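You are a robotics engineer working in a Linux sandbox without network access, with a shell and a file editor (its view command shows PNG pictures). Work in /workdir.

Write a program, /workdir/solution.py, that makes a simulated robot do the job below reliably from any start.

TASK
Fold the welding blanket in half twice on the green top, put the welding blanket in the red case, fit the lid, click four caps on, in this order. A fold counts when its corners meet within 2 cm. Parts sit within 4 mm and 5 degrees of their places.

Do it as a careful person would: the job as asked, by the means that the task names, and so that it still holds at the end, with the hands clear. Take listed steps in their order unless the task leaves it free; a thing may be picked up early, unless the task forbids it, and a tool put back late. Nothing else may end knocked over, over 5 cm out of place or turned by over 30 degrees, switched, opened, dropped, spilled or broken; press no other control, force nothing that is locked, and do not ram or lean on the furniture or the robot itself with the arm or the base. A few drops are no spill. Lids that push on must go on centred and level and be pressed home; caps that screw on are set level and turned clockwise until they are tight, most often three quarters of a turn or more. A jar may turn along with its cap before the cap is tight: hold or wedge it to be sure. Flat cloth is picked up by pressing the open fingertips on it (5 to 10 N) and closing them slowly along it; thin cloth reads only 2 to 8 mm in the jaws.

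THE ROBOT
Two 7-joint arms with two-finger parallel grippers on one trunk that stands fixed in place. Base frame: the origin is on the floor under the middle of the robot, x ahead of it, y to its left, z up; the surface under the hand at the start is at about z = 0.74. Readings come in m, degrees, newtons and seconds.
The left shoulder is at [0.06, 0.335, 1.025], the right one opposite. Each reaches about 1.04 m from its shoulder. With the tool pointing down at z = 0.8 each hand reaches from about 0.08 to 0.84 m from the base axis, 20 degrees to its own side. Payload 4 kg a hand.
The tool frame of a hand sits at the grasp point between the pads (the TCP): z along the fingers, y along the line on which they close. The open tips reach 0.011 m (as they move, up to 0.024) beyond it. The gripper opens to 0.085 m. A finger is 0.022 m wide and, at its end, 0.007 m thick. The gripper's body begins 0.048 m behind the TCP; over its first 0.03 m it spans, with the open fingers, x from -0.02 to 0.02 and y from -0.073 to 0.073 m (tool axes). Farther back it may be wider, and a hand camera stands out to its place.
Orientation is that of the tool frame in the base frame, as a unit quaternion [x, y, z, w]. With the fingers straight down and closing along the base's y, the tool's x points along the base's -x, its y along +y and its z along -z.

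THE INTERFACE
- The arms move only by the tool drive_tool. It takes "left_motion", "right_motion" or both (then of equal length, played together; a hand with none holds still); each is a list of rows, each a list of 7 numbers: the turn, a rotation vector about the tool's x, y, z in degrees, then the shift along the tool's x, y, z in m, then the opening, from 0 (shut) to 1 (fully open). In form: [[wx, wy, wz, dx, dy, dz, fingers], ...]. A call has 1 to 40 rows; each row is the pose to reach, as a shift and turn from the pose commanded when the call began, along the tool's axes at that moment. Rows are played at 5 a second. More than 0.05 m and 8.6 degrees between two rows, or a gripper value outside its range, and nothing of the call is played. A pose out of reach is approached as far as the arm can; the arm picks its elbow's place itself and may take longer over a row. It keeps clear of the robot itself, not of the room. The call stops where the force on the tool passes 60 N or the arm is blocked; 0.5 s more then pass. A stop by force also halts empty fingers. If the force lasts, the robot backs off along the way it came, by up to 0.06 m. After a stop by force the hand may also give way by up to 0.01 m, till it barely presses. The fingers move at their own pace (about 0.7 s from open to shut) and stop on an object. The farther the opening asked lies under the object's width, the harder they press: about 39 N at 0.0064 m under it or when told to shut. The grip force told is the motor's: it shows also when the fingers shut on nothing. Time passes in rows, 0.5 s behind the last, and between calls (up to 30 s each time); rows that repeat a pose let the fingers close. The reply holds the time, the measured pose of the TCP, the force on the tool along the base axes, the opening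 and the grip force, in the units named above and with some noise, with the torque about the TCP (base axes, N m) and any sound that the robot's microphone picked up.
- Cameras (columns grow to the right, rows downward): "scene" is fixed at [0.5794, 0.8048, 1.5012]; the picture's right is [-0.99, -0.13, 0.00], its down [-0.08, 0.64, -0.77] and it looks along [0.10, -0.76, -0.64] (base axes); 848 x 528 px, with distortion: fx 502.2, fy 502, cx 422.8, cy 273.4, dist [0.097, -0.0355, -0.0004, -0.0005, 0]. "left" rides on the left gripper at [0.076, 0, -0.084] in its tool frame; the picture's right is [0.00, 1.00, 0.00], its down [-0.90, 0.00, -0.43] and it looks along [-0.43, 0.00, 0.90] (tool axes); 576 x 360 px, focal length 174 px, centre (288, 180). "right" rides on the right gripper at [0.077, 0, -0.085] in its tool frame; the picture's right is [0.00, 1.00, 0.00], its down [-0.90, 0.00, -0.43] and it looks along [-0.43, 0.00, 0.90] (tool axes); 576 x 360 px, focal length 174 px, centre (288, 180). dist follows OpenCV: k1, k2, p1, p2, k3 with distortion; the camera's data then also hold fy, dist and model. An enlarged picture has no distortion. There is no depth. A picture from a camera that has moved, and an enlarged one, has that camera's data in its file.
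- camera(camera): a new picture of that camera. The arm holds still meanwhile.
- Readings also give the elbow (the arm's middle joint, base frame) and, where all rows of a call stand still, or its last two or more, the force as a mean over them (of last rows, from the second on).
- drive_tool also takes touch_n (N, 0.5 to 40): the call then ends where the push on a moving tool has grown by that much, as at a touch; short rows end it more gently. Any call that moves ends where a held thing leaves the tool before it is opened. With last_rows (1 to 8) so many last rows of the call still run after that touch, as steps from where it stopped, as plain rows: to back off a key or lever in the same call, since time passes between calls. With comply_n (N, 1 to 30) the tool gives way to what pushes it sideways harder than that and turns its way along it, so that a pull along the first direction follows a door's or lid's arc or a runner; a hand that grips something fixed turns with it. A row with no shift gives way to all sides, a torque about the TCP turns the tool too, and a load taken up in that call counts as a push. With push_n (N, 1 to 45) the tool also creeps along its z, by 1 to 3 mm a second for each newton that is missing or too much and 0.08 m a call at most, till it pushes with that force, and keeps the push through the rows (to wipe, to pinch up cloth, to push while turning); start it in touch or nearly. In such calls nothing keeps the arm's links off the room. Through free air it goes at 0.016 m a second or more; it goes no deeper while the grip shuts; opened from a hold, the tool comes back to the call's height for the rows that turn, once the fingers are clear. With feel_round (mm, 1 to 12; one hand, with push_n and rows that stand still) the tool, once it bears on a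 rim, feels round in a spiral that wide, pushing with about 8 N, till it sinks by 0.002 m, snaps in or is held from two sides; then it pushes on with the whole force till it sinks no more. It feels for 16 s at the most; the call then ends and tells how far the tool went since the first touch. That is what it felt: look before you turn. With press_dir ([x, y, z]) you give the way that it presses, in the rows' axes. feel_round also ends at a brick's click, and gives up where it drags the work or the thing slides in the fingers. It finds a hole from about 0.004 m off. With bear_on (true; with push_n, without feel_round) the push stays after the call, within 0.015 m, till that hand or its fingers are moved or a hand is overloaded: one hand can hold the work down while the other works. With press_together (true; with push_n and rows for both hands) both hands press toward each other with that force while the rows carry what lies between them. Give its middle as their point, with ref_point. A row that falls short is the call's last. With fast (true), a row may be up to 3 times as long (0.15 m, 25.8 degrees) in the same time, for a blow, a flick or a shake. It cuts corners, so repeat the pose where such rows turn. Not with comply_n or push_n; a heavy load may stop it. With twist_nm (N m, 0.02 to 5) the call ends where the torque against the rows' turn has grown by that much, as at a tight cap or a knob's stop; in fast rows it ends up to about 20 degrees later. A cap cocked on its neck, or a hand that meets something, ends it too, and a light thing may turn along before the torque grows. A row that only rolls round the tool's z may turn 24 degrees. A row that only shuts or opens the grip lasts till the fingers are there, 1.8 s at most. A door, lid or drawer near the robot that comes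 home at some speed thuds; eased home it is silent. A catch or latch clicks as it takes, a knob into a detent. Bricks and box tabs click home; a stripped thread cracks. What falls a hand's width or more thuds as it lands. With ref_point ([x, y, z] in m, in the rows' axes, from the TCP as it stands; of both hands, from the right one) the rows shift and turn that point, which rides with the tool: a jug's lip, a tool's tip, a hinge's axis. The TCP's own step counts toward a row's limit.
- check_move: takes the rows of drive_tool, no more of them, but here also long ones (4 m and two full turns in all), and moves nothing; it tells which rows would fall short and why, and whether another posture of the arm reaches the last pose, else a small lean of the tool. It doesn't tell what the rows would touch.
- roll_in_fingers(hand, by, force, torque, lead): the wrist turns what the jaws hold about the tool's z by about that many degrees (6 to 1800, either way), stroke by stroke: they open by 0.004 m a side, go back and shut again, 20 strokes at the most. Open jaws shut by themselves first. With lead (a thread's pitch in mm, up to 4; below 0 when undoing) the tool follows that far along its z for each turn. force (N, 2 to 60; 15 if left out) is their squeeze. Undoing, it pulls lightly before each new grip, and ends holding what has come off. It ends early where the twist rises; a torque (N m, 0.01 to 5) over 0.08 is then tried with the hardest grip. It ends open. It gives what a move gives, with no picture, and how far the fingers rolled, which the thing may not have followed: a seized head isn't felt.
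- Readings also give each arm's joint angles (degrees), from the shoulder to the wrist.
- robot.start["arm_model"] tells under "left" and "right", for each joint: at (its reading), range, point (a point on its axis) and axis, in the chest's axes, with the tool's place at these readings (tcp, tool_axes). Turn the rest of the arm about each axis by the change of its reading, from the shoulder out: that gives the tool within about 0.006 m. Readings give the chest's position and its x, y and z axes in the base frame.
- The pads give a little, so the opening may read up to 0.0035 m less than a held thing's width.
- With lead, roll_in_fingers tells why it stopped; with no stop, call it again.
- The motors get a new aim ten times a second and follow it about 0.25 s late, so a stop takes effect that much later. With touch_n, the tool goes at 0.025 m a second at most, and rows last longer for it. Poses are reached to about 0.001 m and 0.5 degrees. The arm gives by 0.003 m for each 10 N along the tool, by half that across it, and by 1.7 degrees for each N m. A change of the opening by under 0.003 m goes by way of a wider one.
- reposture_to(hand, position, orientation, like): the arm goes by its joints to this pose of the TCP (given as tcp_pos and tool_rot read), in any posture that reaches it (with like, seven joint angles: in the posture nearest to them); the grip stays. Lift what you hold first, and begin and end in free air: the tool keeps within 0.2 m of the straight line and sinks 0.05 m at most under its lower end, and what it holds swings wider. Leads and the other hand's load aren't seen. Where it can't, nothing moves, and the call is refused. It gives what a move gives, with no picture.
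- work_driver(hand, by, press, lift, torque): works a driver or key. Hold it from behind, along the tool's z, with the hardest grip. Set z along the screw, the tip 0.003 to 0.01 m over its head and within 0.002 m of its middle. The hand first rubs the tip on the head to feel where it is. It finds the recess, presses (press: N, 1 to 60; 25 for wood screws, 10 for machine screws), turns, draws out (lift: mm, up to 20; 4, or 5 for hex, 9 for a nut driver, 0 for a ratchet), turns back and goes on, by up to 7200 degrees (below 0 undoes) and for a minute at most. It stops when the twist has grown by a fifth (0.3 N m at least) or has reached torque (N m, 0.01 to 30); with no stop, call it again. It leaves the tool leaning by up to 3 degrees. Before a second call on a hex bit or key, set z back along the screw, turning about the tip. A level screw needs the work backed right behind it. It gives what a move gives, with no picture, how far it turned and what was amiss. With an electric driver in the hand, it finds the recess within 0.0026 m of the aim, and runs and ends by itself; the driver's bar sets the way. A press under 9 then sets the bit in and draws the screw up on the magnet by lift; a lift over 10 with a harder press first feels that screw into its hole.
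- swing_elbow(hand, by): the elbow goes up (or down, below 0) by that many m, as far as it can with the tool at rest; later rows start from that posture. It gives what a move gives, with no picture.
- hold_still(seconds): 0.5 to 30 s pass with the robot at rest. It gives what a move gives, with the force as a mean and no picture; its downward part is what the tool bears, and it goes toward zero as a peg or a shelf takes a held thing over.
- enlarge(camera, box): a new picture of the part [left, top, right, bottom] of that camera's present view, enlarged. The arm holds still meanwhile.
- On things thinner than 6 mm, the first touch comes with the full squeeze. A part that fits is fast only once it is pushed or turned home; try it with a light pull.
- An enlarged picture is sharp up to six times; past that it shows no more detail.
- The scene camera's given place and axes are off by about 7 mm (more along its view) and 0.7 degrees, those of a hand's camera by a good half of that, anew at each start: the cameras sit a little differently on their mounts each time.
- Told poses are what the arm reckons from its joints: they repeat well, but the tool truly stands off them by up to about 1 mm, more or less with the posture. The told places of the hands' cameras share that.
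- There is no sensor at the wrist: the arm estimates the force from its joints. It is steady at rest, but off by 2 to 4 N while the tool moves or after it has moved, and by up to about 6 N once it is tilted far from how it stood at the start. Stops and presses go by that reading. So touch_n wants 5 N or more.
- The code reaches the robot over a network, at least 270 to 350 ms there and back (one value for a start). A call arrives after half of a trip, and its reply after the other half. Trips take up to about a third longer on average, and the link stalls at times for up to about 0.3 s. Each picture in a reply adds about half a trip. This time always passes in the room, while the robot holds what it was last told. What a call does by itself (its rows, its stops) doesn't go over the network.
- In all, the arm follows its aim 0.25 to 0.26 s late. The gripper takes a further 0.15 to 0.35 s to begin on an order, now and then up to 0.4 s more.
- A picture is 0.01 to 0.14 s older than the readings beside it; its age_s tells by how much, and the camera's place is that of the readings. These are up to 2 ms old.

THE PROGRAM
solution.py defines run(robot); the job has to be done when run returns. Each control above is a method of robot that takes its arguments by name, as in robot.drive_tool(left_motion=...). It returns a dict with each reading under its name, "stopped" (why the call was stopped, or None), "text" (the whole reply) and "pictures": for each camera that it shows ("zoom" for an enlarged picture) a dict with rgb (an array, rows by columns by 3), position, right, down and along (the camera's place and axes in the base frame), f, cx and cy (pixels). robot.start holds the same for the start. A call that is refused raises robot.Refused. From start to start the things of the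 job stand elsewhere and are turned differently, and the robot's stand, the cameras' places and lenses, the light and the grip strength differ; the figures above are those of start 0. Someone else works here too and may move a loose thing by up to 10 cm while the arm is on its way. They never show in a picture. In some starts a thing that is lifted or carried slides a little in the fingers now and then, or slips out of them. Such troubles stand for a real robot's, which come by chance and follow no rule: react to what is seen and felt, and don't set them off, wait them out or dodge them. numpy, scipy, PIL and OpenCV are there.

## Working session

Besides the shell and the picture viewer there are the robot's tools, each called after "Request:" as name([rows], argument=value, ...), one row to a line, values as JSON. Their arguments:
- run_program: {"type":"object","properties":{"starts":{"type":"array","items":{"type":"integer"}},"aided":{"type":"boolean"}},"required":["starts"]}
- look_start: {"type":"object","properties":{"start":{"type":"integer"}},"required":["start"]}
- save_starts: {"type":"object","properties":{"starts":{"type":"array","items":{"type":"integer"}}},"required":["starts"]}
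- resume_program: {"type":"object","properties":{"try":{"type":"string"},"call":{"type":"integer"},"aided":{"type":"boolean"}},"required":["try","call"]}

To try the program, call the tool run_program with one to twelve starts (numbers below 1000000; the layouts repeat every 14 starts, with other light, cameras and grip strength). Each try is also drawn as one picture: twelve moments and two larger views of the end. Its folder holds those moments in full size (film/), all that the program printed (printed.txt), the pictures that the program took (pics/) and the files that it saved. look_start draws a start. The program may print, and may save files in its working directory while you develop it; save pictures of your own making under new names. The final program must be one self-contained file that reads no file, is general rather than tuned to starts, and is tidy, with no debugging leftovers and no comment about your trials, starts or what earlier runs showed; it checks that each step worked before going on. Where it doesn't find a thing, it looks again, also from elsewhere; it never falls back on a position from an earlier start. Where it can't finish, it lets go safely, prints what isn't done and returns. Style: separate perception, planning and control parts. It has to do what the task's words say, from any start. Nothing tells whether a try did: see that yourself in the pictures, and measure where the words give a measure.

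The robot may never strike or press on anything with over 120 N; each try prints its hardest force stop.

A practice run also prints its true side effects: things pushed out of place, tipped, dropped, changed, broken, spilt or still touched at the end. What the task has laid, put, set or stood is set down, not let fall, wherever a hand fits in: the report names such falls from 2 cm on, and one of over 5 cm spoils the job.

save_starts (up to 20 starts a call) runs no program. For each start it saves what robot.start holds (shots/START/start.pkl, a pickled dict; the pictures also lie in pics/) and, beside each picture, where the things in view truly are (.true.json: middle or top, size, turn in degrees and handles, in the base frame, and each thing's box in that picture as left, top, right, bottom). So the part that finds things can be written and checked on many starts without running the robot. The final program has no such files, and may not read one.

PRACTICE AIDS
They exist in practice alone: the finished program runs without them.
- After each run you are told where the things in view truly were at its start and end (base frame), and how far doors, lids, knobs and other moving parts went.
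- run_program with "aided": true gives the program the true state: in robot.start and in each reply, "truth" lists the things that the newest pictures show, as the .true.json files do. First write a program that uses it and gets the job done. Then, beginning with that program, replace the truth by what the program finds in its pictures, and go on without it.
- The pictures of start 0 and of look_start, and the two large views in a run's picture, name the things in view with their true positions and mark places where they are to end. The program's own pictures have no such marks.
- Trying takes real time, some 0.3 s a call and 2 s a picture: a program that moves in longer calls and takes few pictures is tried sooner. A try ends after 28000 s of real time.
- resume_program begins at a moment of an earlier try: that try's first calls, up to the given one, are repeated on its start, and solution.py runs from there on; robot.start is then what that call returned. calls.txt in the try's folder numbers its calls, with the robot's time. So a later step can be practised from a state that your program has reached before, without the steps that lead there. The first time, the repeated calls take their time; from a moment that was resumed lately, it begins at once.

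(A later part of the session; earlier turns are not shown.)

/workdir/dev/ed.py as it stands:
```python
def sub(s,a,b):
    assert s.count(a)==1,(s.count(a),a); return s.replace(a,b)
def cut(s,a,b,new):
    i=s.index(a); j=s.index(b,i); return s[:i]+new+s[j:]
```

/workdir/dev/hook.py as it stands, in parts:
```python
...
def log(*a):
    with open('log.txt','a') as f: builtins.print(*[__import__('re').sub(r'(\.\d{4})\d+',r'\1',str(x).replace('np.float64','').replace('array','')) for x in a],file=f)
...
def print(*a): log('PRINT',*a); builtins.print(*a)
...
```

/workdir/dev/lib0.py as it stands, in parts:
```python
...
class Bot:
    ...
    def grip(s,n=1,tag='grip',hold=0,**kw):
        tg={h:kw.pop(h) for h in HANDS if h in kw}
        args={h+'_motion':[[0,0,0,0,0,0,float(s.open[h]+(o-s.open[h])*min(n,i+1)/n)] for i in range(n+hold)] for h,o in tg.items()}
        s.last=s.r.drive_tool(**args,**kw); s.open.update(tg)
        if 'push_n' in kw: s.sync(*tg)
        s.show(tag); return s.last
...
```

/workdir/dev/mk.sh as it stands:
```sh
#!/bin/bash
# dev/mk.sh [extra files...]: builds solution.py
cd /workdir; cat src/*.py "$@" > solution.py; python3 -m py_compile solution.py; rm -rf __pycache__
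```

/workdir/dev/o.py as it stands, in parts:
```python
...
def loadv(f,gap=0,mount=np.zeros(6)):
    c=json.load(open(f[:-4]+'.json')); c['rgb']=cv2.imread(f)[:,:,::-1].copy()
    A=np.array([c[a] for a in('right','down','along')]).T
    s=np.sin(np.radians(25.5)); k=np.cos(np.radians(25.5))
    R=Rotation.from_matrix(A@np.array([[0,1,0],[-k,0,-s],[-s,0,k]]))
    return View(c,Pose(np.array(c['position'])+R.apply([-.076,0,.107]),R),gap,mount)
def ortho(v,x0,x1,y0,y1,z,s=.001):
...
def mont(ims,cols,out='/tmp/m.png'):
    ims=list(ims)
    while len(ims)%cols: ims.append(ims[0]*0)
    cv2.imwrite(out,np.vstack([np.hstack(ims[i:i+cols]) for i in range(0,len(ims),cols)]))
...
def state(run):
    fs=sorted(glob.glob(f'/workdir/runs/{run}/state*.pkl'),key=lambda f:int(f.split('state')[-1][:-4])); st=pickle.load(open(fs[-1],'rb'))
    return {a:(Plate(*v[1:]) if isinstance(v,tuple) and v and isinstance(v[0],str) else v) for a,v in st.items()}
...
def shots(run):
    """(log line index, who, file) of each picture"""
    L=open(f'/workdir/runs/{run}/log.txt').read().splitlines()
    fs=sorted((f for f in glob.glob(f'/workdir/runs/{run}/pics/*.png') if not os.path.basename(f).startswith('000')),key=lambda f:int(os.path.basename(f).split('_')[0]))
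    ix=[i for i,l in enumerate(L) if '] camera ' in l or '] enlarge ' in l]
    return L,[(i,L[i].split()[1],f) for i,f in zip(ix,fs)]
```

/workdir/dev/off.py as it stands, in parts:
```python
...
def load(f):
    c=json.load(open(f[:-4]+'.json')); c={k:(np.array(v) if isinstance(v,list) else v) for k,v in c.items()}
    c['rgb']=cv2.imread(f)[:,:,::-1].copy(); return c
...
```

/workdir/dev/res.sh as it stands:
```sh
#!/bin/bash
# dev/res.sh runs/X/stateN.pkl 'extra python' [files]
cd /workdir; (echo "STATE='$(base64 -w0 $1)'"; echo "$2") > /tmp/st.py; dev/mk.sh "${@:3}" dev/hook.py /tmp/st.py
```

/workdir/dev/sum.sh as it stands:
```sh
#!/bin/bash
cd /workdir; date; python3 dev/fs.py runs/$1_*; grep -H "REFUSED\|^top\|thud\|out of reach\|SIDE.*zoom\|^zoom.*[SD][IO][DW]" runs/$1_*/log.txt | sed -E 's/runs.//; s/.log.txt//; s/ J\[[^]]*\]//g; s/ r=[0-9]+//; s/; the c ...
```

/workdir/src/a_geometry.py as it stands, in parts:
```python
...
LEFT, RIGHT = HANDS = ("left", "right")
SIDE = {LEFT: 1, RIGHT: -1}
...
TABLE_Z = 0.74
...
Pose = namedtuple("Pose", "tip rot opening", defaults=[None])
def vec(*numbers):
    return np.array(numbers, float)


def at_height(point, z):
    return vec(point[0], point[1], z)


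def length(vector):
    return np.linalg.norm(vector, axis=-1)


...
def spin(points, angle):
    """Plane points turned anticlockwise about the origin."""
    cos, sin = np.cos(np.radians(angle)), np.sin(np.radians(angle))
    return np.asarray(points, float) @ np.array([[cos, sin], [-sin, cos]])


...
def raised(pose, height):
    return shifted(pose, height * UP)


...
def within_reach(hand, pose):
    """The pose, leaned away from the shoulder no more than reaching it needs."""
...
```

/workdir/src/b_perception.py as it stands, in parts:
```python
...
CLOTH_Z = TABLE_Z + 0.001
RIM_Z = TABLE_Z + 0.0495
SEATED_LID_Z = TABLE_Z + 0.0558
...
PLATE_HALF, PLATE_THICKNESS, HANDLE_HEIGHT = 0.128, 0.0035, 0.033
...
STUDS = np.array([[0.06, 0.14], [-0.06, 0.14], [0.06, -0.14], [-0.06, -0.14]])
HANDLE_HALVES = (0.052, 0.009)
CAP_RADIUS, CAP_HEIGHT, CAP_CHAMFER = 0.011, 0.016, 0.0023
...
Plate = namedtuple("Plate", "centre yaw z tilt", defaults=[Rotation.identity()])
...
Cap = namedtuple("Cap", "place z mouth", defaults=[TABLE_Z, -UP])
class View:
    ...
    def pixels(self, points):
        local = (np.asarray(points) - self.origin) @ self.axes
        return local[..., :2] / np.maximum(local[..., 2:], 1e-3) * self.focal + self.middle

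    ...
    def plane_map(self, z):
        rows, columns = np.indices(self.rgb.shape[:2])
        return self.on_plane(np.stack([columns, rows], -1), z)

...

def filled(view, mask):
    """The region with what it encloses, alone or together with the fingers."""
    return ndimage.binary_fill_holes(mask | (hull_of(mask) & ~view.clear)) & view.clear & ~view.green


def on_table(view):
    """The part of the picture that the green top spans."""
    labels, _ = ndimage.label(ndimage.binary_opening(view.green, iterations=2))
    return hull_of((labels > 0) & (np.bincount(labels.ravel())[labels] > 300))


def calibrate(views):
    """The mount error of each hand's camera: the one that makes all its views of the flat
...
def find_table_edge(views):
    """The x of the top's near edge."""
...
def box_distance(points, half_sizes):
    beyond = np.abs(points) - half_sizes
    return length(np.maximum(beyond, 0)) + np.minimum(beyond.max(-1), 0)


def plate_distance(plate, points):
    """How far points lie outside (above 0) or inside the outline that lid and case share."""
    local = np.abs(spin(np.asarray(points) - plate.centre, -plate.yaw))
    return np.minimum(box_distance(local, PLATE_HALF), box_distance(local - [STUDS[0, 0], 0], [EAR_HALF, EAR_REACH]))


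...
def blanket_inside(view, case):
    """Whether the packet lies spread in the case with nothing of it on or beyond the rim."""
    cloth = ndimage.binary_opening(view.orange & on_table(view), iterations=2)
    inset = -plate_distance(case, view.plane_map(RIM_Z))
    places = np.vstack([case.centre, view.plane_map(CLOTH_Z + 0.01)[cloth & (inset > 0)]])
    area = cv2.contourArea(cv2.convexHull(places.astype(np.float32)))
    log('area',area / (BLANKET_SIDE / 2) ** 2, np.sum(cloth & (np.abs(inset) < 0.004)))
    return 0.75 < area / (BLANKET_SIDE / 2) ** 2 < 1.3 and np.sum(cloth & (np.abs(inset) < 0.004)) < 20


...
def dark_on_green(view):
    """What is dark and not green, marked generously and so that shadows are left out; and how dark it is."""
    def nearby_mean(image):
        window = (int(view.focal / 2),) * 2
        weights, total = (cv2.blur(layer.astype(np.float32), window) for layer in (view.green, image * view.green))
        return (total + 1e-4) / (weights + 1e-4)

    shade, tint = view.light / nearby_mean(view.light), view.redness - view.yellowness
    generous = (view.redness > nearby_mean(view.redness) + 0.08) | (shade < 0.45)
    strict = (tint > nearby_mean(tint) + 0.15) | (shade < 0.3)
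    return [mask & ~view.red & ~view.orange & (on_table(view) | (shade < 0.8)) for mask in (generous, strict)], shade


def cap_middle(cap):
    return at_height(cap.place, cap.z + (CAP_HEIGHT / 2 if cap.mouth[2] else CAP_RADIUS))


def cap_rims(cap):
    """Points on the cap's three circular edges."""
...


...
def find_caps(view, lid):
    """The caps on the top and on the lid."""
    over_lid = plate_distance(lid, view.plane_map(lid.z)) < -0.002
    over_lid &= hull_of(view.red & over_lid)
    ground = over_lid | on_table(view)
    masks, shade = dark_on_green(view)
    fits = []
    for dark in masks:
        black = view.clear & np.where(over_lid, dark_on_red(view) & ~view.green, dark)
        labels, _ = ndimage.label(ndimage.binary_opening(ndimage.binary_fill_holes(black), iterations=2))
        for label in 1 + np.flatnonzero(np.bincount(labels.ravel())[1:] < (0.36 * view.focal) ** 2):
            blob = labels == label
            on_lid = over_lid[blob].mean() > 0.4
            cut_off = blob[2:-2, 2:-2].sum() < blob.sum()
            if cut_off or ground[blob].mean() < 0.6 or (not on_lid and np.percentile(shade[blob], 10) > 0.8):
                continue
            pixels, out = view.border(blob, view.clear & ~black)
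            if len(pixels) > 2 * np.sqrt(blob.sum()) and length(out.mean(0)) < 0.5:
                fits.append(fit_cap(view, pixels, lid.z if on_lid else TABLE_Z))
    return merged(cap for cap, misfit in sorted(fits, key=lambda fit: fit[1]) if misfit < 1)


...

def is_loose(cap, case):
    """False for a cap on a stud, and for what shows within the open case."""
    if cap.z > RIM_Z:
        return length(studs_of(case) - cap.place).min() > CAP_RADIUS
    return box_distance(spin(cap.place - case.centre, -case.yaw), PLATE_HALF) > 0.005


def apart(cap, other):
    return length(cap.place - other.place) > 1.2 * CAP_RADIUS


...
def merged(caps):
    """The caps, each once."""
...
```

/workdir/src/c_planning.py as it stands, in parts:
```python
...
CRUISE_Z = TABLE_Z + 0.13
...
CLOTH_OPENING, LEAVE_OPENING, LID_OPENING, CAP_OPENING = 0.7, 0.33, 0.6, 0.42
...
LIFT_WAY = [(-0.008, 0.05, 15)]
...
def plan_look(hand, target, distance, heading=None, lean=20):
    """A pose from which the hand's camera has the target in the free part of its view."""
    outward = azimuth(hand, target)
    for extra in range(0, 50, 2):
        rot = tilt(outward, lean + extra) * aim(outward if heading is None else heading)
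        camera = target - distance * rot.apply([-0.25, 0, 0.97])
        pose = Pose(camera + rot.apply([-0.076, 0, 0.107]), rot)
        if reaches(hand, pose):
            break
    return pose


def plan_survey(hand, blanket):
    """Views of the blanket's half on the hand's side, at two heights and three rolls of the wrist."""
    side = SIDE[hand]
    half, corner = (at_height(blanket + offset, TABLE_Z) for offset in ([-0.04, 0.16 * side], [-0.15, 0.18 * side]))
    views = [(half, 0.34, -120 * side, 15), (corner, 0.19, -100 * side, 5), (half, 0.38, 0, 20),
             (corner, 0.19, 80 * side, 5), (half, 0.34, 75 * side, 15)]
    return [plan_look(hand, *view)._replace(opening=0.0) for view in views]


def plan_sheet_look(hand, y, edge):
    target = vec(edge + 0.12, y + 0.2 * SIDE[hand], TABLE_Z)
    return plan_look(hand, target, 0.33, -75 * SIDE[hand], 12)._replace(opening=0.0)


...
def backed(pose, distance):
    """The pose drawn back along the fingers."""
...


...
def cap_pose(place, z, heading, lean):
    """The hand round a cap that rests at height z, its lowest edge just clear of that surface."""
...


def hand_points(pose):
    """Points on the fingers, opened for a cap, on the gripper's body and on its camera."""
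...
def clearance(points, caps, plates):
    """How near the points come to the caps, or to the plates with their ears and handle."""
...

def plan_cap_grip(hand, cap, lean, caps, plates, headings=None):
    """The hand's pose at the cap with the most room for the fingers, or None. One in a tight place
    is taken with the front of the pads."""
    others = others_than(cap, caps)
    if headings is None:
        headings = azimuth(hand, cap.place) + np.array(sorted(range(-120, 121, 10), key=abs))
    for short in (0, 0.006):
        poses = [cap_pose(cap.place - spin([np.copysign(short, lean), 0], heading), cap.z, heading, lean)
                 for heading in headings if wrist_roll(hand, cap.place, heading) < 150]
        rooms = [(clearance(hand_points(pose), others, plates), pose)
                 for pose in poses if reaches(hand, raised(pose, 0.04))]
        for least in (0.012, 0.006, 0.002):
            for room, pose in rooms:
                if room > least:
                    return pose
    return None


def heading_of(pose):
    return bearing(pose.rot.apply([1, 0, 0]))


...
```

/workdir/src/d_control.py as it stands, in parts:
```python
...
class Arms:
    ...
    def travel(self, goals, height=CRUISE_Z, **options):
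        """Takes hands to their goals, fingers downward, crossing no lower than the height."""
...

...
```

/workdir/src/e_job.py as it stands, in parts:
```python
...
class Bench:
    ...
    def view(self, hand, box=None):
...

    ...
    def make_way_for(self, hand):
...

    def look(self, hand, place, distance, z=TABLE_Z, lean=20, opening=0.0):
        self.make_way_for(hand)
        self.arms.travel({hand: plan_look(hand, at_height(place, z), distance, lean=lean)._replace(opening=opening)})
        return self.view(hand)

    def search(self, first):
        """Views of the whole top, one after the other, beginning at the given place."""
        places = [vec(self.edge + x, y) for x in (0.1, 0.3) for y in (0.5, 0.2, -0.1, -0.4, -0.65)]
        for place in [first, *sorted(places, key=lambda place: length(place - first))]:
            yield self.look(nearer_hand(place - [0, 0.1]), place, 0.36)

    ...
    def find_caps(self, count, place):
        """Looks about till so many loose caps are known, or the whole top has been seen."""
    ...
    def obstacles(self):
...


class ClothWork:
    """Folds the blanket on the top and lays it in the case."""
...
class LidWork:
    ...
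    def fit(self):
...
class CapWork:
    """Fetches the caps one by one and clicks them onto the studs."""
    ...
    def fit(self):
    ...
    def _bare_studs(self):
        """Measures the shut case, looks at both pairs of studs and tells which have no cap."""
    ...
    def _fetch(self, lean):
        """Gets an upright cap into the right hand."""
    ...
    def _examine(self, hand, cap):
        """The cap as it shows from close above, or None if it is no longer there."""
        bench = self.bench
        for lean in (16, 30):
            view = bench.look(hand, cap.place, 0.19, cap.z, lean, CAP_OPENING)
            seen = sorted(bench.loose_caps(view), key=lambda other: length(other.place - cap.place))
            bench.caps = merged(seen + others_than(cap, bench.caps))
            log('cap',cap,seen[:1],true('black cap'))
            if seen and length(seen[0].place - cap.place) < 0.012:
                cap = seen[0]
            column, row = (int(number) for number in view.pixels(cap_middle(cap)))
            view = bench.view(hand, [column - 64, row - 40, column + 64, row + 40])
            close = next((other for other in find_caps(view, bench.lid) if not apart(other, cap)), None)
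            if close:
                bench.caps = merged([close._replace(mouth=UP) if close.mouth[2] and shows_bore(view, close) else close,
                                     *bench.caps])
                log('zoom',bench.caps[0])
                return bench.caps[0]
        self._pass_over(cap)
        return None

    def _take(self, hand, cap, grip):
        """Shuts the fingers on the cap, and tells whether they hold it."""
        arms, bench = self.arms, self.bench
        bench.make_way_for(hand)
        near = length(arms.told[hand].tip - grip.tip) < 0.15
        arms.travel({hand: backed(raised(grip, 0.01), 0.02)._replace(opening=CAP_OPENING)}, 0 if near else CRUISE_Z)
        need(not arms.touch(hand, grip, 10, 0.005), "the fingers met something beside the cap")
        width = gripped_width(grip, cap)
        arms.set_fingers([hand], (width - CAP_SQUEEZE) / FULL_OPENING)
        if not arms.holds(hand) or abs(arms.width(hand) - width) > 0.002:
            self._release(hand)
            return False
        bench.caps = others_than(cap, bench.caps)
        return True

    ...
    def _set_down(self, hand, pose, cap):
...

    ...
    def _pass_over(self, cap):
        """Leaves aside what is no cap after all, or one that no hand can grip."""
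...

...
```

View /tmp/m.png

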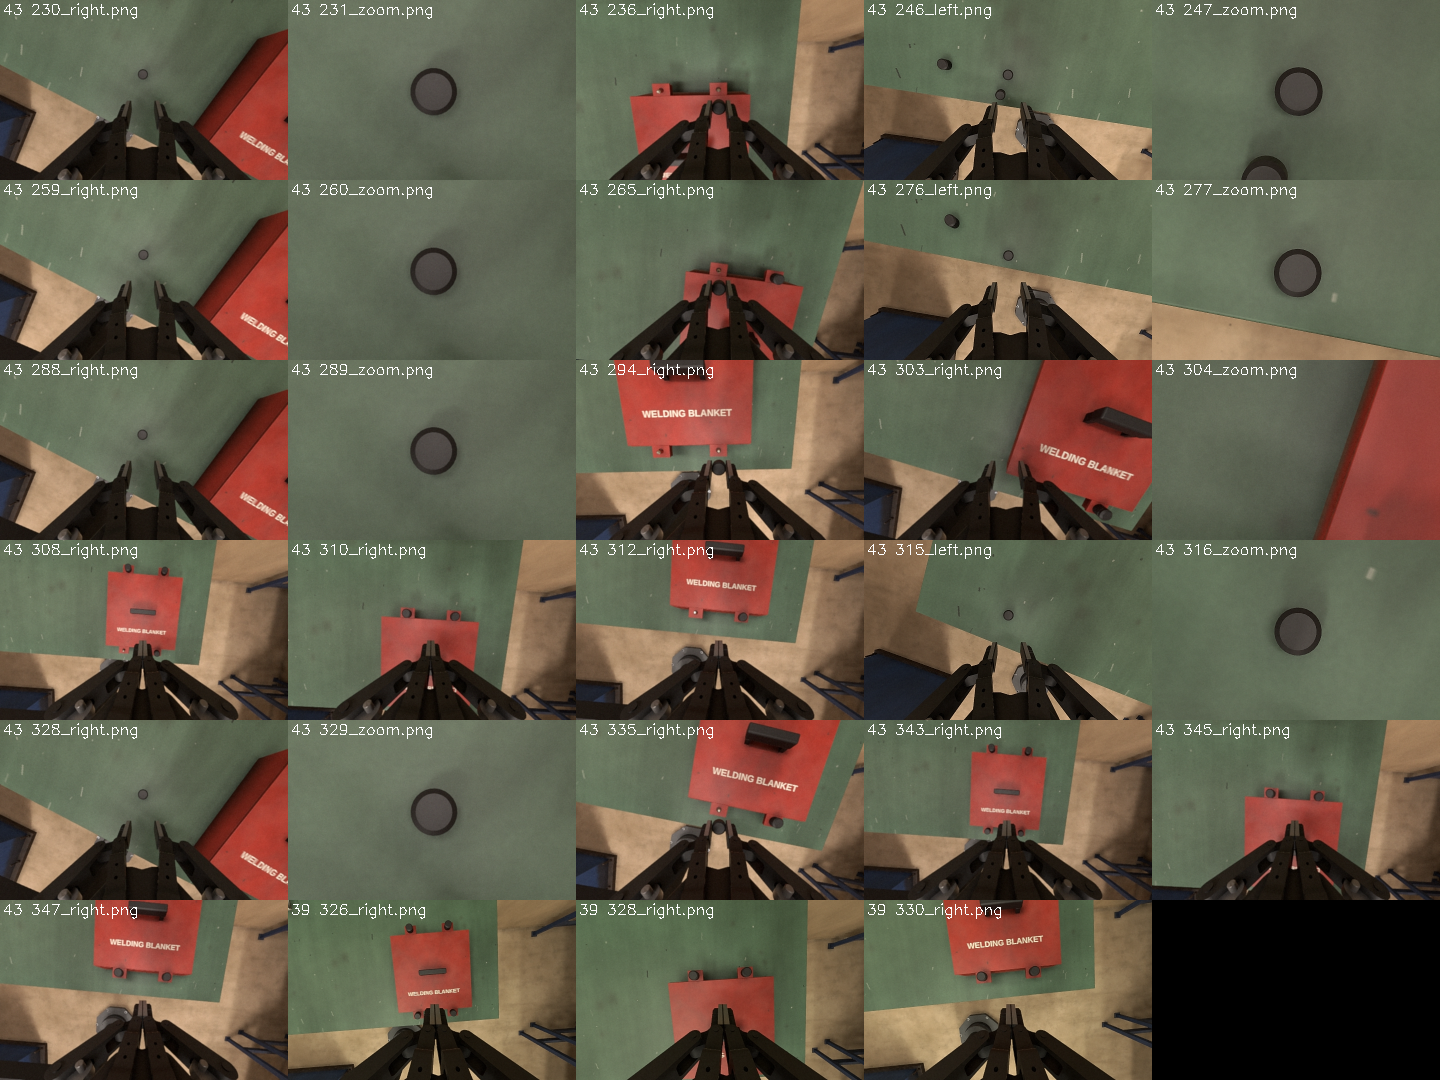

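```bash
cd /workdir && cat >> dev/o.py <<'E'
def upics(run):
    """call number and file of each picture of a try without hooks"""
    ns=[int(l.split()[0]) for l in open(f'/workdir/runs/{run}/calls.txt') if l.split()[3] in('camera','enlarge')]
    fs=sorted((f for f in glob.glob(f'/workdir/runs/{run}/pics/*.png') if not os.path.basename(f).startswith('000')),key=lambda f:int(os.path.basename(f).split('_')[0]))
    return list(zip(ns,fs))
def ucal(run):
    c=f'/tmp/cal_{run}.pkl'
    if not os.path.exists(c):
        P=[f for n,f in upics(run)][2:12]; V={h:[loadv(f) for f in P if h in f] for h in HANDS}
        m,_=calibrate(V); pickle.dump((m,find_table_edge(V[LEFT]+V[RIGHT])),open(c,'wb'))
    return pickle.load(open(c,'rb'))
E
python3 - <<'E'
exec(open('/workdir/dev/o.py').read())
run='052_start43'; m,edge=ucal(run); lid=Plate(vec(.716,-.284),-90,SEATED_LID_Z); case=Plate(vec(.715,-.285),-90,RIM_Z)
ims=[]
for n in (230,259,276,288,303):
    f=glob.glob(f'runs/{run}/pics/{n}_*.png')[0]; h=f[:-4].split('_')[-1]; v=loadv(f,.036,m[h])
    cs=find_caps(v,lid); print(n,[(c,is_loose(c,case),v.pixels(cap_middle(c))) for c in cs])
    if n==288:
        ms,sh=dark_on_green(v); im=v.rgb[:,:,::-1].astype(np.uint8).copy()
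        for c in cs: cv2.circle(im,tuple(int(x) for x in v.pixels(cap_middle(c))),16,(255,255,0))
        ims+=[im,np.stack([ms[0],ms[1],v.red],-1).astype(np.uint8)*255]
mont(ims,2)
E
```

```text
230 [(Cap(place=array([0.653 , 0.0142]), z=0.74, mouth=array([-0., -0., -1.])), np.True_, array([285.5127, 148.4683]))]
259 [(Cap(place=array([0.6533, 0.0137]), z=0.74, mouth=array([-0., -0., -1.])), np.True_, array([286.5016, 149.2618])), (Cap(place=array([ 0.656 , -0.1699]), z=0.74, mouth=array([-0., -0., -1.])), np.False_, array([422.6564, 228.2481]))]
276 [(Cap(place=array([0.5837, 0.5532]), z=0.74, mouth=array([-0., -0., -1.])), np.True_, array([175.2925,  82.4675])), (Cap(place=array([0.539 , 0.4289]), z=0.74, mouth=array([-0., -0., -1.])), np.True_, array([288.2204, 150.846 ]))]
288 [(Cap(place=array([0.6523, 0.0143]), z=0.74, mouth=array([-0., -0., -1.])), np.True_, array([284.761 , 149.1565])), (Cap(place=array([ 0.6706, -0.1701]), z=0.74, mouth=array([-0., -0., -1.])), np.False_, array([429.8821, 217.4835])), (Cap(place=array([ 0.6523, -0.1368]), z=0.74, mouth=array([-0., -0., -1.])), np.True_, array([397.3377, 216.6358]))]
303 []
```

View /tmp/m.png

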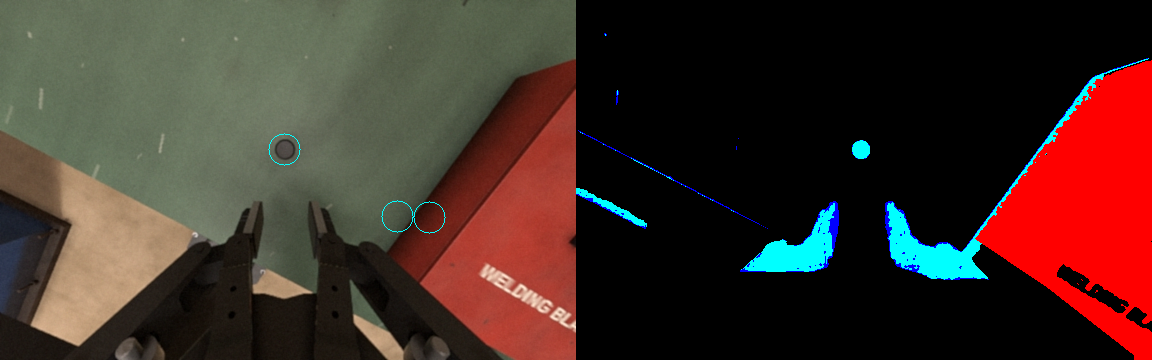

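```bash
cd /workdir && python3 - <<'E'
import sys; sys.path.insert(0,'dev')
from ed import *
f='src/b_perception.py'; s=open(f).read()
s=sub(s,"def filled(view, mask):","def hull_area(points):\n    return cv2.contourArea(cv2.convexHull(np.asarray(points, np.float32)))\n\n\ndef filled(view, mask):")
s=sub(s,"""    places = np.vstack([case.centre, view.plane_map(CLOTH_Z + 0.01)[cloth & (inset > 0)]])
    area = cv2.contourArea(cv2.convexHull(places.astype(np.float32)))""","""    area = hull_area(np.vstack([case.centre, view.plane_map(CLOTH_Z + 0.01)[cloth & (inset > 0)]]))""")
s=sub(s,"""                fits.append(fit_cap(view, pixels, lid.z if on_lid else TABLE_Z))
    return merged(cap for cap, misfit in sorted(fits, key=lambda fit: fit[1]) if misfit < 1)""",
"""                cap, misfit = fit_cap(view, pixels, lid.z if on_lid else TABLE_Z)
                if misfit < 1 and hull_area(pixels) > 0.45 * hull_area(view.pixels(cap_rims(cap))):
                    fits.append((cap, misfit))
    return merged(cap for cap, _ in sorted(fits, key=lambda fit: fit[1]))""")
open(f,'w').write(s)

f='src/c_planning.py'; s=open(f).read()
s=sub(s,"def plan_cap_grip(",'''def plan_close_look(hand, cap, lean, caps, plates):
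    """The nearest view of the cap at which the hand stays well clear of everything."""
    for distance in np.arange(0.19, 0.4, 0.015):
        pose = plan_look(hand, at_height(cap.place, cap.z), distance, lean=lean)
        if pose.tip[2] > TABLE_Z + 0.04 and clearance(hand_points(pose), caps, plates) > 0.02:
            break
    return pose._replace(opening=CAP_OPENING)


def plan_cap_grip(''')
s=sub(s,"def heading_of(pose):",'''def plan_cap_approach(hand, start, grip, case):
    """The pose from which the hand feels its way down to a cap, and the height at which it crosses there."""
    if plate_distance(case, grip.tip[:2]) < 0.08:
        return within_reach(hand, backed(raised(grip, 0.06), 0.02)), CRUISE_Z
    return backed(raised(grip, 0.01), 0.02), 0 if length(start.tip - grip.tip) < 0.15 else CRUISE_Z


def heading_of(pose):''')
s=sub(s,"        pose = Pose(camera + rot.apply([-0.076, 0, 0.107]), rot)","        pose = Pose(camera + rot.apply([-0.076, 0, 0.107]), rot, 0.0)")
s=sub(s,"plan_look(hand, *view)._replace(opening=0.0) for","plan_look(hand, *view) for")
s=sub(s,"-75 * SIDE[hand], 12)._replace(opening=0.0)","-75 * SIDE[hand], 12)")
open(f,'w').write(s)

f='src/e_job.py'; s=open(f).read()
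s=cut(s,"    def look(self, hand, place","    def search(",'''    def look_from(self, hand, pose):
        self.make_way_for(hand)
        self.arms.travel({hand: pose})
        return self.view(hand)

    def look(self, hand, place, distance, z=TABLE_Z):
        return self.look_from(hand, plan_look(hand, at_height(place, z), distance))

''')
s=sub(s,"bench.look(hand, cap.place, 0.19, cap.z, lean, CAP_OPENING)","bench.look_from(hand, plan_close_look(hand, cap, lean, *bench.obstacles()))")
s=sub(s,"""        near = length(arms.told[hand].tip - grip.tip) < 0.15
        arms.travel({hand: backed(raised(grip, 0.01), 0.02)._replace(opening=CAP_OPENING)}, 0 if near else CRUISE_Z)""",
"""        above, height = plan_cap_approach(hand, arms.told[hand], grip, bench.case)
        arms.travel({hand: above._replace(opening=CAP_OPENING)}, height)""")
open(f,'w').write(s)
E
python3 dev/final.py; nproc; cat > /tmp/cover.py <<'E'
exec(open('/workdir/dev/o.py').read())
import re,multiprocessing as mp
_fit=fit_cap; REC=[]
def fit_cap(view,pixels,z):
    cap,m=_fit(view,pixels,z)
    if m<1: REC.append((cap,hull_area(pixels)/hull_area(view.pixels(cap_rims(cap)))))
    return cap,m
def job(run):
    st=state(run); L,S=shots(run); out=[]
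    k=next((i for i,l in enumerate(L) if l.startswith('STEP 6')),1e9)
    for i,who,f in S:
        if i<k or not('examine' in who or 'search' in who or 'look' in who): continue
        h=L[i].split()[-1]; v=loadv(f,.036 if 'examine' in who else 0,st['mounts'][h]); REC.clear(); cs=find_caps(v,st['lid'])
        for c,r in REC:
            if is_loose(c,st['case']): out.append((round(r,2),any(not apart(c,o) for o in cs),f[13:],c.place.round(3).tolist()))
    return out
with mp.Pool(4) as p: R=sum(p.map(job,[d[5:] for d in sorted(glob.glob('runs/050_*')+glob.glob('runs/048_*'))]),[])
print(len(R),np.histogram([r[0] for r in R],np.arange(0,1.6,.1))[0])
for r in sorted(R):
    if .2<r[0]<.7: print(r)
E
OMP_NUM_THREADS=1 timeout 560 python3 /tmp/cover.py
```

```text
leftovers []
1800 lines; long: []
2
1020 [  3   0   0   0   0   0   1   0   7 188 794  27   0   0   0]
(0.63, True, '/048_start26/pics/431_right.png', [0.64, -0.269])
```

```bash
cd /workdir && grep -c REFUSED runs/050_*/log.txt; grep "STEP 6" runs/050_*/log.txt; cat > /tmp/x2.py <<'E'

_fit=CapWork.fit
def _x(self):
    b=self.bench
    if not globals().get('DONE'):
        globals()['DONE']=1
        self._bare_studs()
        for off,hd in (([-0.06,0.128+0.017],-90),([0.08,0.128+0.03],-90),([-0.128-0.03,0.0],0),([-0.02,-0.128-0.025],90)):
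            spot=b.case.centre+off
            keep=list(b.passed_over); self._fetch(10)
            put=cap_pose(spot,TABLE_Z,hd,10)
            self.arms.travel({RIGHT:raised(put,0.07)},TABLE_Z+0.11,step=.025)
            self._set_down(RIGHT,put,Cap(spot)); self._pass_over(Cap(spot))
        b.caps=list(b.passed_over); log('PLACED')
    _fit(self)
CapWork.fit=_x
E
f=$(ls runs/050_start33/state*.pkl | sort -V | tail -1); echo $f; dev/res.sh $f '' /tmp/x2.py; cat runs/050_start33/printed.txt
```

```text
runs/050_start16/log.txt:0
runs/050_start26/log.txt:0
runs/050_start28/log.txt:1
runs/050_start29/log.txt:0
runs/050_start30/log.txt:1
runs/050_start31/log.txt:0
runs/050_start32/log.txt:0
runs/050_start33/log.txt:0
runs/050_start34/log.txt:0
runs/050_start8/log.txt:0
runs/050_start16/log.txt:STEP 6 click the caps on after call 176
runs/050_start26/log.txt:STEP 6 click the caps on after call 190
runs/050_start26/log.txt:STEP 6 click the caps on after call 263
runs/050_start28/log.txt:STEP 6 click the caps on after call 172
runs/050_start29/log.txt:STEP 6 click the caps on after call 171
runs/050_start30/log.txt:STEP 6 click the caps on after call 170
runs/050_start31/log.txt:STEP 6 click the caps on after call 181
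runs/050_start31/log.txt:STEP 6 click the caps on after call 255
runs/050_start32/log.txt:STEP 6 click the caps on after call 171
runs/050_start32/log.txt:STEP 6 click the caps on after call 173
runs/050_start33/log.txt:STEP 6 click the caps on after call 173
runs/050_start34/log.txt:STEP 6 click the caps on after call 201
runs/050_start8/log.txt:STEP 6 click the caps on after call 183
runs/050_start8/log.txt:STEP 6 click the caps on after call 214
runs/050_start8/log.txt:STEP 6 click the caps on after call 246
runs/050_start33/state173.pkl
The job is done.
```

Request:
resume_program(try="050_start33", call=173, aided=true)

```text
start 33: the program ran to its end; ended at 794 s after 149 calls; force stops 0; side effects: none; picture: runs/053_start33/film.png
truly, at the start (base frame, m): welding blanket middle [0.757, -0.017, 0.741], its own corners [[0.569, 0.203, 0.741], [0.543, -0.197, 0.741], [0.939, -0.23, 0.741], [0.965, 0.17, 0.741]], 100% lying open; green top top [0.87, 0.0, 0.74], turned -90.0 degrees; blanket case top [0.715, -0.385, 0.744], turned -90.0 degrees; case lid middle [0.757, 0.378, 0.758], turned -174.0 degrees; black cap middle [0.553, 0.28, 0.748], turned 63.0 degrees; black cap middle [0.581, 0.429, 0.748], turned 166.0 degrees; black cap middle [0.579, 0.328, 0.748], turned -141.0 degrees; black cap middle [0.587, 0.487, 0.748], turned 91.0 degrees; red case middle [0.715, -0.385, 0.773], turned -90.0 degrees
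truly, at the end (base frame, m): green top top [0.87, 0.0, 0.74], turned -90.0 degrees; blanket case top [0.714, -0.385, 0.744], turned -90.0 degrees; case lid middle [0.713, -0.384, 0.81], turned -90.0 degrees; black cap middle [0.854, -0.445, 0.804], turned 5.0 degrees; black cap middle [0.574, -0.445, 0.804], turned 88.0 degrees; black cap middle [0.854, -0.325, 0.804], turned 126.0 degrees; black cap middle [0.574, -0.325, 0.804], turned 17.0 degrees; red case middle [0.714, -0.385, 0.773], turned -90.0 degrees
Trying to click the caps on: a pose was out of reach.
The job is done.
```

```bash
cd /workdir && awk '/PLACED/{f=1} f' runs/053_start33/log.txt | grep -v "RECKON\|camera\|enlarge\|^stud\|^above\|_set_on\|_release" | sed -E 's/ r=[0-9]+//; s/ +/ /g; s/follow<//; s/\[T\(.*//' | cut -c1-200 | head -70; grep "out of reach" runs/053_start33/log.txt | cut -c1-600
```

```text
48 [follow<travel<_x] t=559.9 r=693 r [ 0.7929 -0.2279  0.8363] F[-1.7, 0.0, 0.3] w0.0216 g8 J[12, 78, -12, 2, 22, 96, -101] !! ['right hand out of reach, approached as far as the arm can: row 22 (row 22: joint 4 at its end (1 is at the shoulder); short by 0.003 m and 1.0 degrees)']
PRINT Trying to click the caps on: a pose was out of reach.
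```

```bash
cd /workdir && sed -i 's/put=cap_pose(spot,TABLE_Z,hd,10)/put=cap_pose(spot,TABLE_Z,hd,16)/; s/self._fetch(10)/self._fetch(16)/; s/for off,hd in .*/for off,hd in (([-0.1,0.128+0.017],90),([0.09,0.128+0.04],10),([-0.128-0.03,0.0],0),([-0.04,-0.128-0.022],-70)):/' /tmp/x2.py; dev/res.sh runs/050_start33/state173.pkl '' /tmp/x2.py
```

```text
(no output)
```

Request:
resume_program(try="050_start33", call=173, aided=true)

```text
start 33: the program ran to its end; ended at 1718 s after 642 calls; force stops 0; side effects: none; picture: runs/054_start33/film.png
truly, at the start (base frame, m): welding blanket middle [0.757, -0.017, 0.741], its own corners [[0.569, 0.203, 0.741], [0.543, -0.197, 0.741], [0.939, -0.23, 0.741], [0.965, 0.17, 0.741]], 100% lying open; green top top [0.87, 0.0, 0.74], turned -90.0 degrees; blanket case top [0.715, -0.385, 0.744], turned -90.0 degrees; case lid middle [0.757, 0.378, 0.758], turned -174.0 degrees; black cap middle [0.553, 0.28, 0.748], turned 63.0 degrees; black cap middle [0.581, 0.429, 0.748], turned 166.0 degrees; black cap middle [0.579, 0.328, 0.748], turned -141.0 degrees; black cap middle [0.587, 0.487, 0.748], turned 91.0 degrees; red case middle [0.715, -0.385, 0.773], turned -90.0 degrees
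truly, at the end (base frame, m): green top top [0.87, 0.0, 0.74], turned -90.0 degrees; blanket case top [0.714, -0.385, 0.744], turned -90.0 degrees; case lid middle [0.714, -0.384, 0.81], turned -90.0 degrees; black cap middle [0.854, -0.445, 0.804], turned 162.0 degrees; black cap middle [0.574, -0.446, 0.804], turned 85.0 degrees; black cap middle [0.854, -0.325, 0.806], turned -161.0 degrees; black cap middle [0.682, -0.536, 0.748], turned -60.0 degrees; red case middle [0.714, -0.385, 0.773], turned -90.0 degrees
Trying to click the caps on: no loose cap was found within reach.
Trying to click the caps on: no loose cap was found within reach.
Trying to click the caps on: no loose cap was found within reach.
Trying to click the caps on: no loose cap was found within reach.
Trying to click the caps on: no loose cap was found within reach.
Trying to click the caps on: no loose cap was found within reach.
Not done: click the caps on.
```

```bash
cd /workdir && awk '/PLACED/{f=1} f' runs/054_start33/log.txt | grep "^cap\|^zoom\|^found caps\|PRINT\|reach" | sed -E 's/\[T\(.*//; s/ +/ /g' | cut -c1-160 | head -24; python3 - <<'E'
exec(open('/workdir/dev/o.py').read())
L,S=shots('054_start33'); k=L.index('PLACED')
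E=[s for s in S if s[0]>k and 'examine' in s[1]][:4]
k2=next(i for i,l in enumerate(L) if l.startswith('PRINT'))
F=[s for s in S if s[0]<k2][-11:]
F=[s for s in F if json.load(open(s[2][:-4]+'.json'))['position'][1]<-.33]
mont([cv2.resize(cv2.imread(s[2]),(384,240),interpolation=cv2.INTER_AREA) for s in E+F],4)
E
```

```text
cap C([ 0.6726 -0.5346] z0.740 up) [C([ 0.6819 -0.5368] z0.740 up)] 
cap C([ 0.6819 -0.5368] z0.740 up) [C([ 0.6819 -0.5365] z0.740 up)] 
cap C([ 0.5546 -0.3846] z0.740 up) [C([ 0.5544 -0.3858] z0.740 up)] 
zoom C([ 0.5543 -0.3857] z0.740 up)
cap C([ 0.6126 -0.2396] z0.740 up) [C([ 0.5979 -0.2331] z0.740 up)] 
cap C([ 0.6126 -0.2396] z0.740 up) [C([ 0.5978 -0.233 ] z0.740 up)] 
cap C([ 0.5978 -0.233 ] z0.740 up) [C([ 0.5978 -0.2335] z0.740 up)] 
zoom C([ 0.5976 -0.2332] z0.740 up)
cap C([ 0.8026 -0.2166] z0.740 up) [C([ 0.8022 -0.217 ] z0.740 up)] 
zoom C([ 0.8022 -0.2168] z0.740 up)
cap C([ 0.652 -0.0401] z0.740 up) [C([ 0.6522 -0.0405] z0.740 up)] 
zoom C([ 0.6521 -0.0403] z0.740 up)
found caps [C([ 0.7118 -0.3508] z0.796 SIDE179)]
cap C([ 0.7118 -0.3508] z0.796 SIDE179) [] 
cap C([ 0.7118 -0.3508] z0.796 SIDE179) [] 
found caps []
PRINT Trying to click the caps on: no loose cap was found within reach.
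found caps [C([ 0.7111 -0.3507] z0.796 SIDE1)]
cap C([ 0.7111 -0.3507] z0.796 SIDE1) [] 
cap C([ 0.7111 -0.3507] z0.796 SIDE1) [] 
found caps [C([ 0.6821 -0.5379] z0.740 up)]
cap C([ 0.6821 -0.5379] z0.740 up) [] 
cap C([ 0.6821 -0.5379] z0.740 up) [C([ 0.6821 -0.5365] z0.740 up)] 
found caps []
```

View /tmp/m.png

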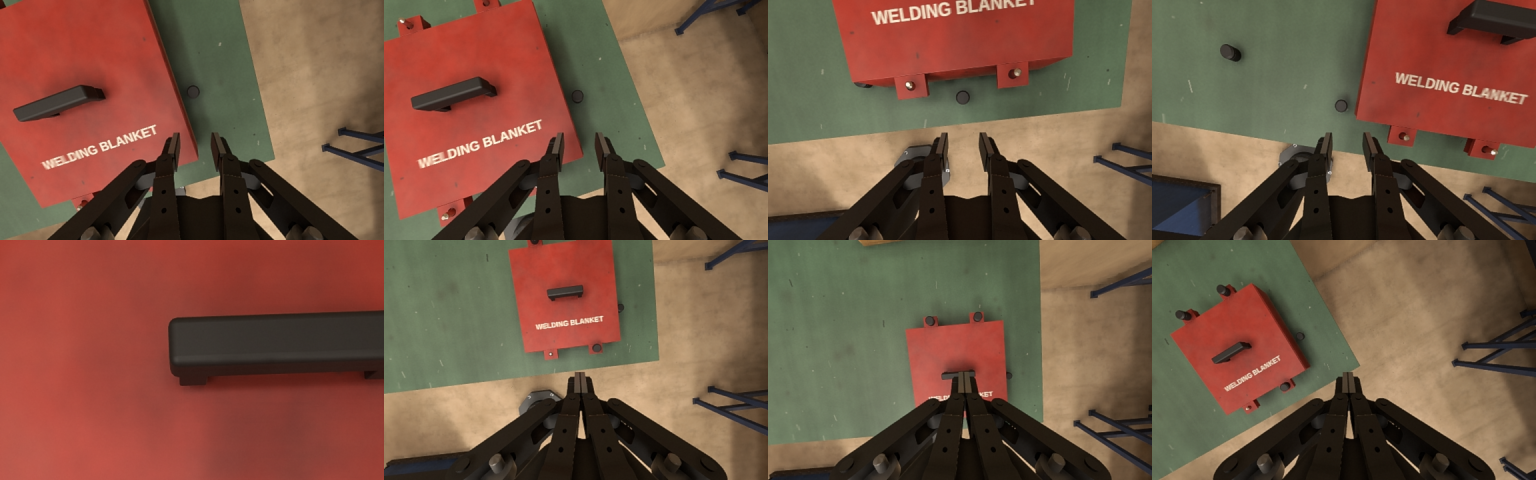

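```bash
cd /workdir && cat > /tmp/z.py <<'E'
exec(open('/workdir/dev/o.py').read())
L,S=shots('054_start33'); k=L.index('PLACED'); st=state('054_start33')
E=[s for s in S if s[0]>k and 'zoom' in s[2]]; E=[E[i] for i in (0,1,3,4)]
a=[];b=[]
for s in E:
    v=loadv(s[2],.036,st['mounts']['right']); ms,sh=dark_on_green(v); print(find_caps(v,st['lid']),v.focal,v.rgb.shape)
    a.append((v.rgb[:,:,::-1]*1.8).clip(0,255).astype(np.uint8)); b.append(np.stack([ms[0],ms[1],v.red],-1).astype(np.uint8)*255)
mont([cv2.resize(i,(320,200),interpolation=cv2.INTER_AREA) for i in a+b],4)
E
python3 /tmp/z.py
```

```text
[Cap(place=array([ 0.6499, -0.0413]), z=0.74, mouth=array([-0., -0., -1.]))] 782.8 (360, 576, 3)
[] 782.8 (360, 576, 3)
[Cap(place=array([ 0.5543, -0.3857]), z=0.74, mouth=array([-0., -0., -1.]))] 782.8 (360, 576, 3)
[Cap(place=array([ 0.5978, -0.2332]), z=0.74, mouth=array([-0., -0., -1.]))] 782.8 (360, 576, 3)
```

View /tmp/m.png

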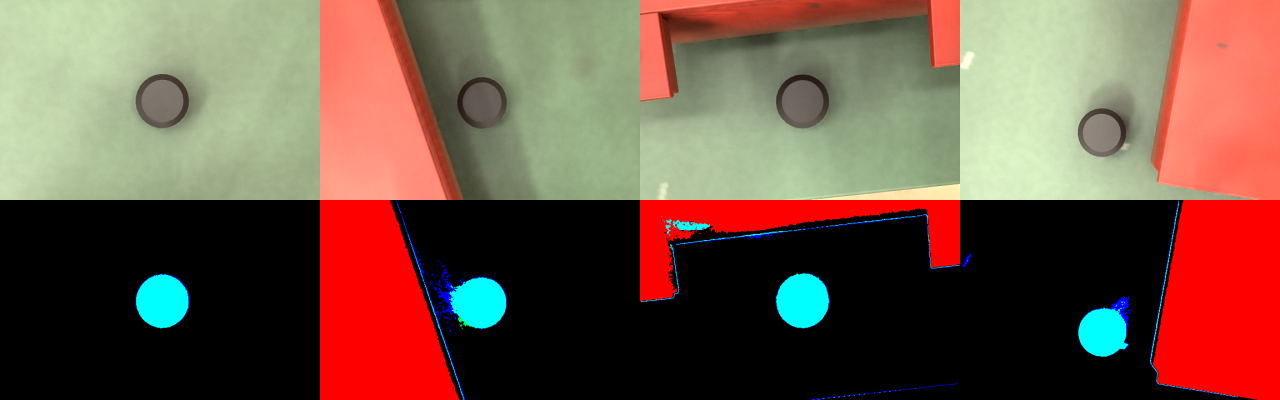

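```bash
cd /workdir && python3 - <<'E'
import sys; sys.path.insert(0,'dev')
from ed import *
f='src/b_perception.py'; s=open(f).read()
s=cut(s,"    generous = (view.redness","\n\ndef cap_middle",'''    masks = [(view.redness > nearby_mean(view.redness) + 0.08) | (shade < 0.45),
             (tint > nearby_mean(tint) + 0.15) | (shade < 0.3),
             cv2.GaussianBlur(tint, (0, 0), view.focal / 500) > nearby_mean(tint) + 0.22]
    return [mask & ~view.red & ~view.orange & (on_table(view) | (shade < 0.8)) for mask in masks], shade
''')
s=sub(s,'"""What is dark and not green, marked generously and so that shadows are left out; and how dark it is."""','"""What is dark and not green, marked ever more strictly so as to leave out shadows; and how dark it is."""')
s=cut(s,"def is_loose(","\n\ndef apart",'''def is_loose(cap, case):
    """False for a cap on a stud, for a part of the handle, and for what shows within the open case."""
    local = spin(cap.place - case.centre, -case.yaw)
    if cap.z > RIM_Z:
        return length(STUDS - local).min() > CAP_RADIUS and box_distance(local, HANDLE_HALVES) > 0
    return box_distance(local, PLATE_HALF) > 0.005
''')
open(f,'w').write(s)
E
sed -i 's/\[ms\[0\],ms\[1\],v.red\]/[ms[0],ms[2],v.red]/; s/(0,1,3,4)/(1,2,3,4)/' /tmp/z.py; python3 /tmp/z.py
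cat > /tmp/cmp.py <<'E'
exec(open('/workdir/dev/o.py').read())
import re,multiprocessing as mp
_d=dark_on_green; N=[3]
def dark_on_green(v):
    m,s=_d(v); return m[:N[0]],s
def job(run):
    st=state(run); L,S=shots(run); out=[]
    k=next((i for i,l in enumerate(L) if l.startswith('STEP 6')),1e9)
    for i,who,f in S[:260]:
        if i<k or not('examine' in who or 'search' in who or 'look' in who): continue
        h=L[i].split()[-1]; v=loadv(f,.036 if 'examine' in who else 0,st['mounts'][h]); r=[]
        for N[0] in (2,3): r.append([c for c in find_caps(v,st['lid']) if is_loose(c,st['case'])])
        for c in r[1]:
            o=[o for o in r[0] if not apart(c,o)]
            if not o: print('new',f[13:],c.place,c.mouth[2])
            elif o[0].mouth[2]!=c.mouth[2] or length(o[0].place-c.place)>.0012: print('chg',f[13:],o[0].place,o[0].mouth[2],c.place,c.mouth[2])
    return out
with mp.Pool(2) as p: p.map(job,[d[5:] for d in sorted(glob.glob('runs/050_*')+glob.glob('runs/048_*')+glob.glob('runs/054_*'))],1)
E
OMP_NUM_THREADS=1 timeout 560 python3 /tmp/cmp.py | head -50
```

```text
[Cap(place=array([ 0.6818, -0.5366]), z=0.74, mouth=array([-0., -0., -1.]))] 782.8 (360, 576, 3)
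[] 782.8 (360, 576, 3)
[Cap(place=array([ 0.5543, -0.3857]), z=0.74, mouth=array([-0., -0., -1.]))] 782.8 (360, 576, 3)
[Cap(place=array([ 0.5978, -0.2332]), z=0.74, mouth=array([-0., -0., -1.]))] 782.8 (360, 576, 3)
chg /048_start20/pics/255_left.png [0.594  0.3103] -1.0 [0.5937 0.3093] 0.0
new /054_start33/pics/315_zoom.png [ 0.6818 -0.5366] -1.0
new /054_start33/pics/492_zoom.png [ 0.6817 -0.5367] -1.0
new /054_start33/pics/582_zoom.png [ 0.682  -0.5364] -1.0
chg /054_start33/pics/609_right.png [ 0.6821 -0.5378] -1.0 [ 0.6804 -0.5395] 0.0
new /054_start33/pics/669_zoom.png [ 0.6819 -0.5366] -1.0
new /054_start33/pics/759_zoom.png [ 0.6818 -0.5364] -1.0
new /054_start33/pics/847_zoom.png [ 0.6818 -0.5366] -1.0
new /054_start33/pics/867_right.png [ 0.6789 -0.5419] 0.0
new /048_start26/pics/247_right.png [ 0.7219 -0.3133] 0.0
new /048_start26/pics/407_right.png [ 0.7216 -0.3135] 0.0
chg /048_start26/pics/441_left.png [ 0.7214 -0.3127] 0.0 [ 0.7229 -0.3143] 0.0
new /048_start26/pics/507_right.png [ 0.7219 -0.3131] 0.0
```

```bash
cd /workdir && python3 - <<'E'
import glob,re,json,numpy as np
for d in sorted(glob.glob('runs/*/log.txt')):
    t=open(d).read()
    if 'STEP 0' not in t: continue
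    o=[]
    pre=t.split('[set_fingers<_take<_carry')[0]
    P=[json.loads(m) for m in re.findall(r'^(?:found lid|lid) .*?T\((\[[^\]]*\])',pre,flags=re.M)]
    if P and np.ptp(P,axis=0).max()>.008: o.append(f'lid {P[0]}->{P[-1]}')
    P=[json.loads(m) for m in re.findall(r'^goal .*?T\((\[[^\]]*\])',t,flags=re.M)]
    if P and abs(P[0][0]-.715)>.004: o.append(f'case {P}')
    if 'has been moved' in t: o.append('blanket moved')
    for m in re.finditer(r'^cap C\(\[([^\]]*)\] z\S+ \S+\) \[(?:C\(\[([^\]]*)\])?',t.split('slipped')[0],flags=re.M):
        a=np.array(m[1].split(),float)
        if not m[2] or np.linalg.norm(a-np.array(m[2].split(),float))>.015: o.append(f'cap {m[1]}->{m[2]}')
    if o: print(d[5:-8],o[:3])
E
ls -d runs/*/log.txt | wc -l; cat runs/*/printed.txt | grep Trying | cut -c1-100 | sort | uniq -c | sort -rn | head -24
```

```text
043_start25 ['cap  0.6499 -0.0412-> 0.7076 -0.0439']
048_start15 ['cap 0.5476 0.3738->0.539  0.4316']
048_start8 ['cap 0.5419 0.4181->0.5956 0.3782']
123
     40 Trying to click the caps on: the load slipped from the fingers.
     18 Trying to click the caps on: no loose cap was found within reach.
     12 Trying to fold the blanket in half: the blanket does not lie as it should.
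     10 Trying to fit the lid: the load slipped from the fingers.
     10 Trying to click the caps on: the arm was stopped: stopped in row 10 (right hand): the arm was blocke
      7 Trying to put it in the case: the blanket could not be brought to the edge.
      6 Trying to click the caps on: no cap could be picked up.
      4 Trying to put it in the case: a pose was out of reach.
      4 Trying to fold it in half again: the blanket does not lie as it should.
      3 Trying to make room for folding: the cap is not in the fingers.
      2 Trying to fold it in half again: the blanket was not found.
      2 Trying to click the caps on: the stud is not where it was.
      2 Trying to click the caps on: a cap is out of reach.
      2 Trying to click the caps on: a cap has not clicked.
      1 Trying to x: a cap has not clicked.
      1 Trying to fold it in half again: a move was refused (it found no way there; nothing moved).
      1 Trying to fit the lid: the handle is not in the fingers.
      1 Trying to fit the lid: the arm was stopped: stopped in row 4 (right hand): it sank and bears again, 
      1 Trying to click the caps on: the lid is not on the case.
      1 Trying to click the caps on: the cap is not in the fingers.
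      1 Trying to click the caps on: the arm was stopped: stopped in row 6 (right hand): the force on the to
      1 Trying to click the caps on: a pose was out of reach.
```

```bash
cd /workdir && grep "STEP" runs/050_start33/log.txt; cat > /tmp/x3.py <<'E'

_lead=ClothWork._lead
def _x(self,h,r,way,step):
    _lead(self,h,r,way,step)
    if way is not LIFT_WAY:
        for hand in HANDS: self.bench.view(hand)
ClothWork._lead=_x
E
n=$(grep "STEP 4" runs/050_start33/log.txt | awk '{print $NF}'); dev/res.sh runs/050_start33/state$n.pkl 'ONLY=[4]' /tmp/x3.py
```

```text
STEP 0 find the things after call 0
STEP 1 make room for folding after call 28
STEP 2 fold the blanket in half after call 28
STEP 3 fold it in half again after call 67
STEP 4 put it in the case after call 109
STEP 5 fit the lid after call 141
STEP 6 click the caps on after call 173
```

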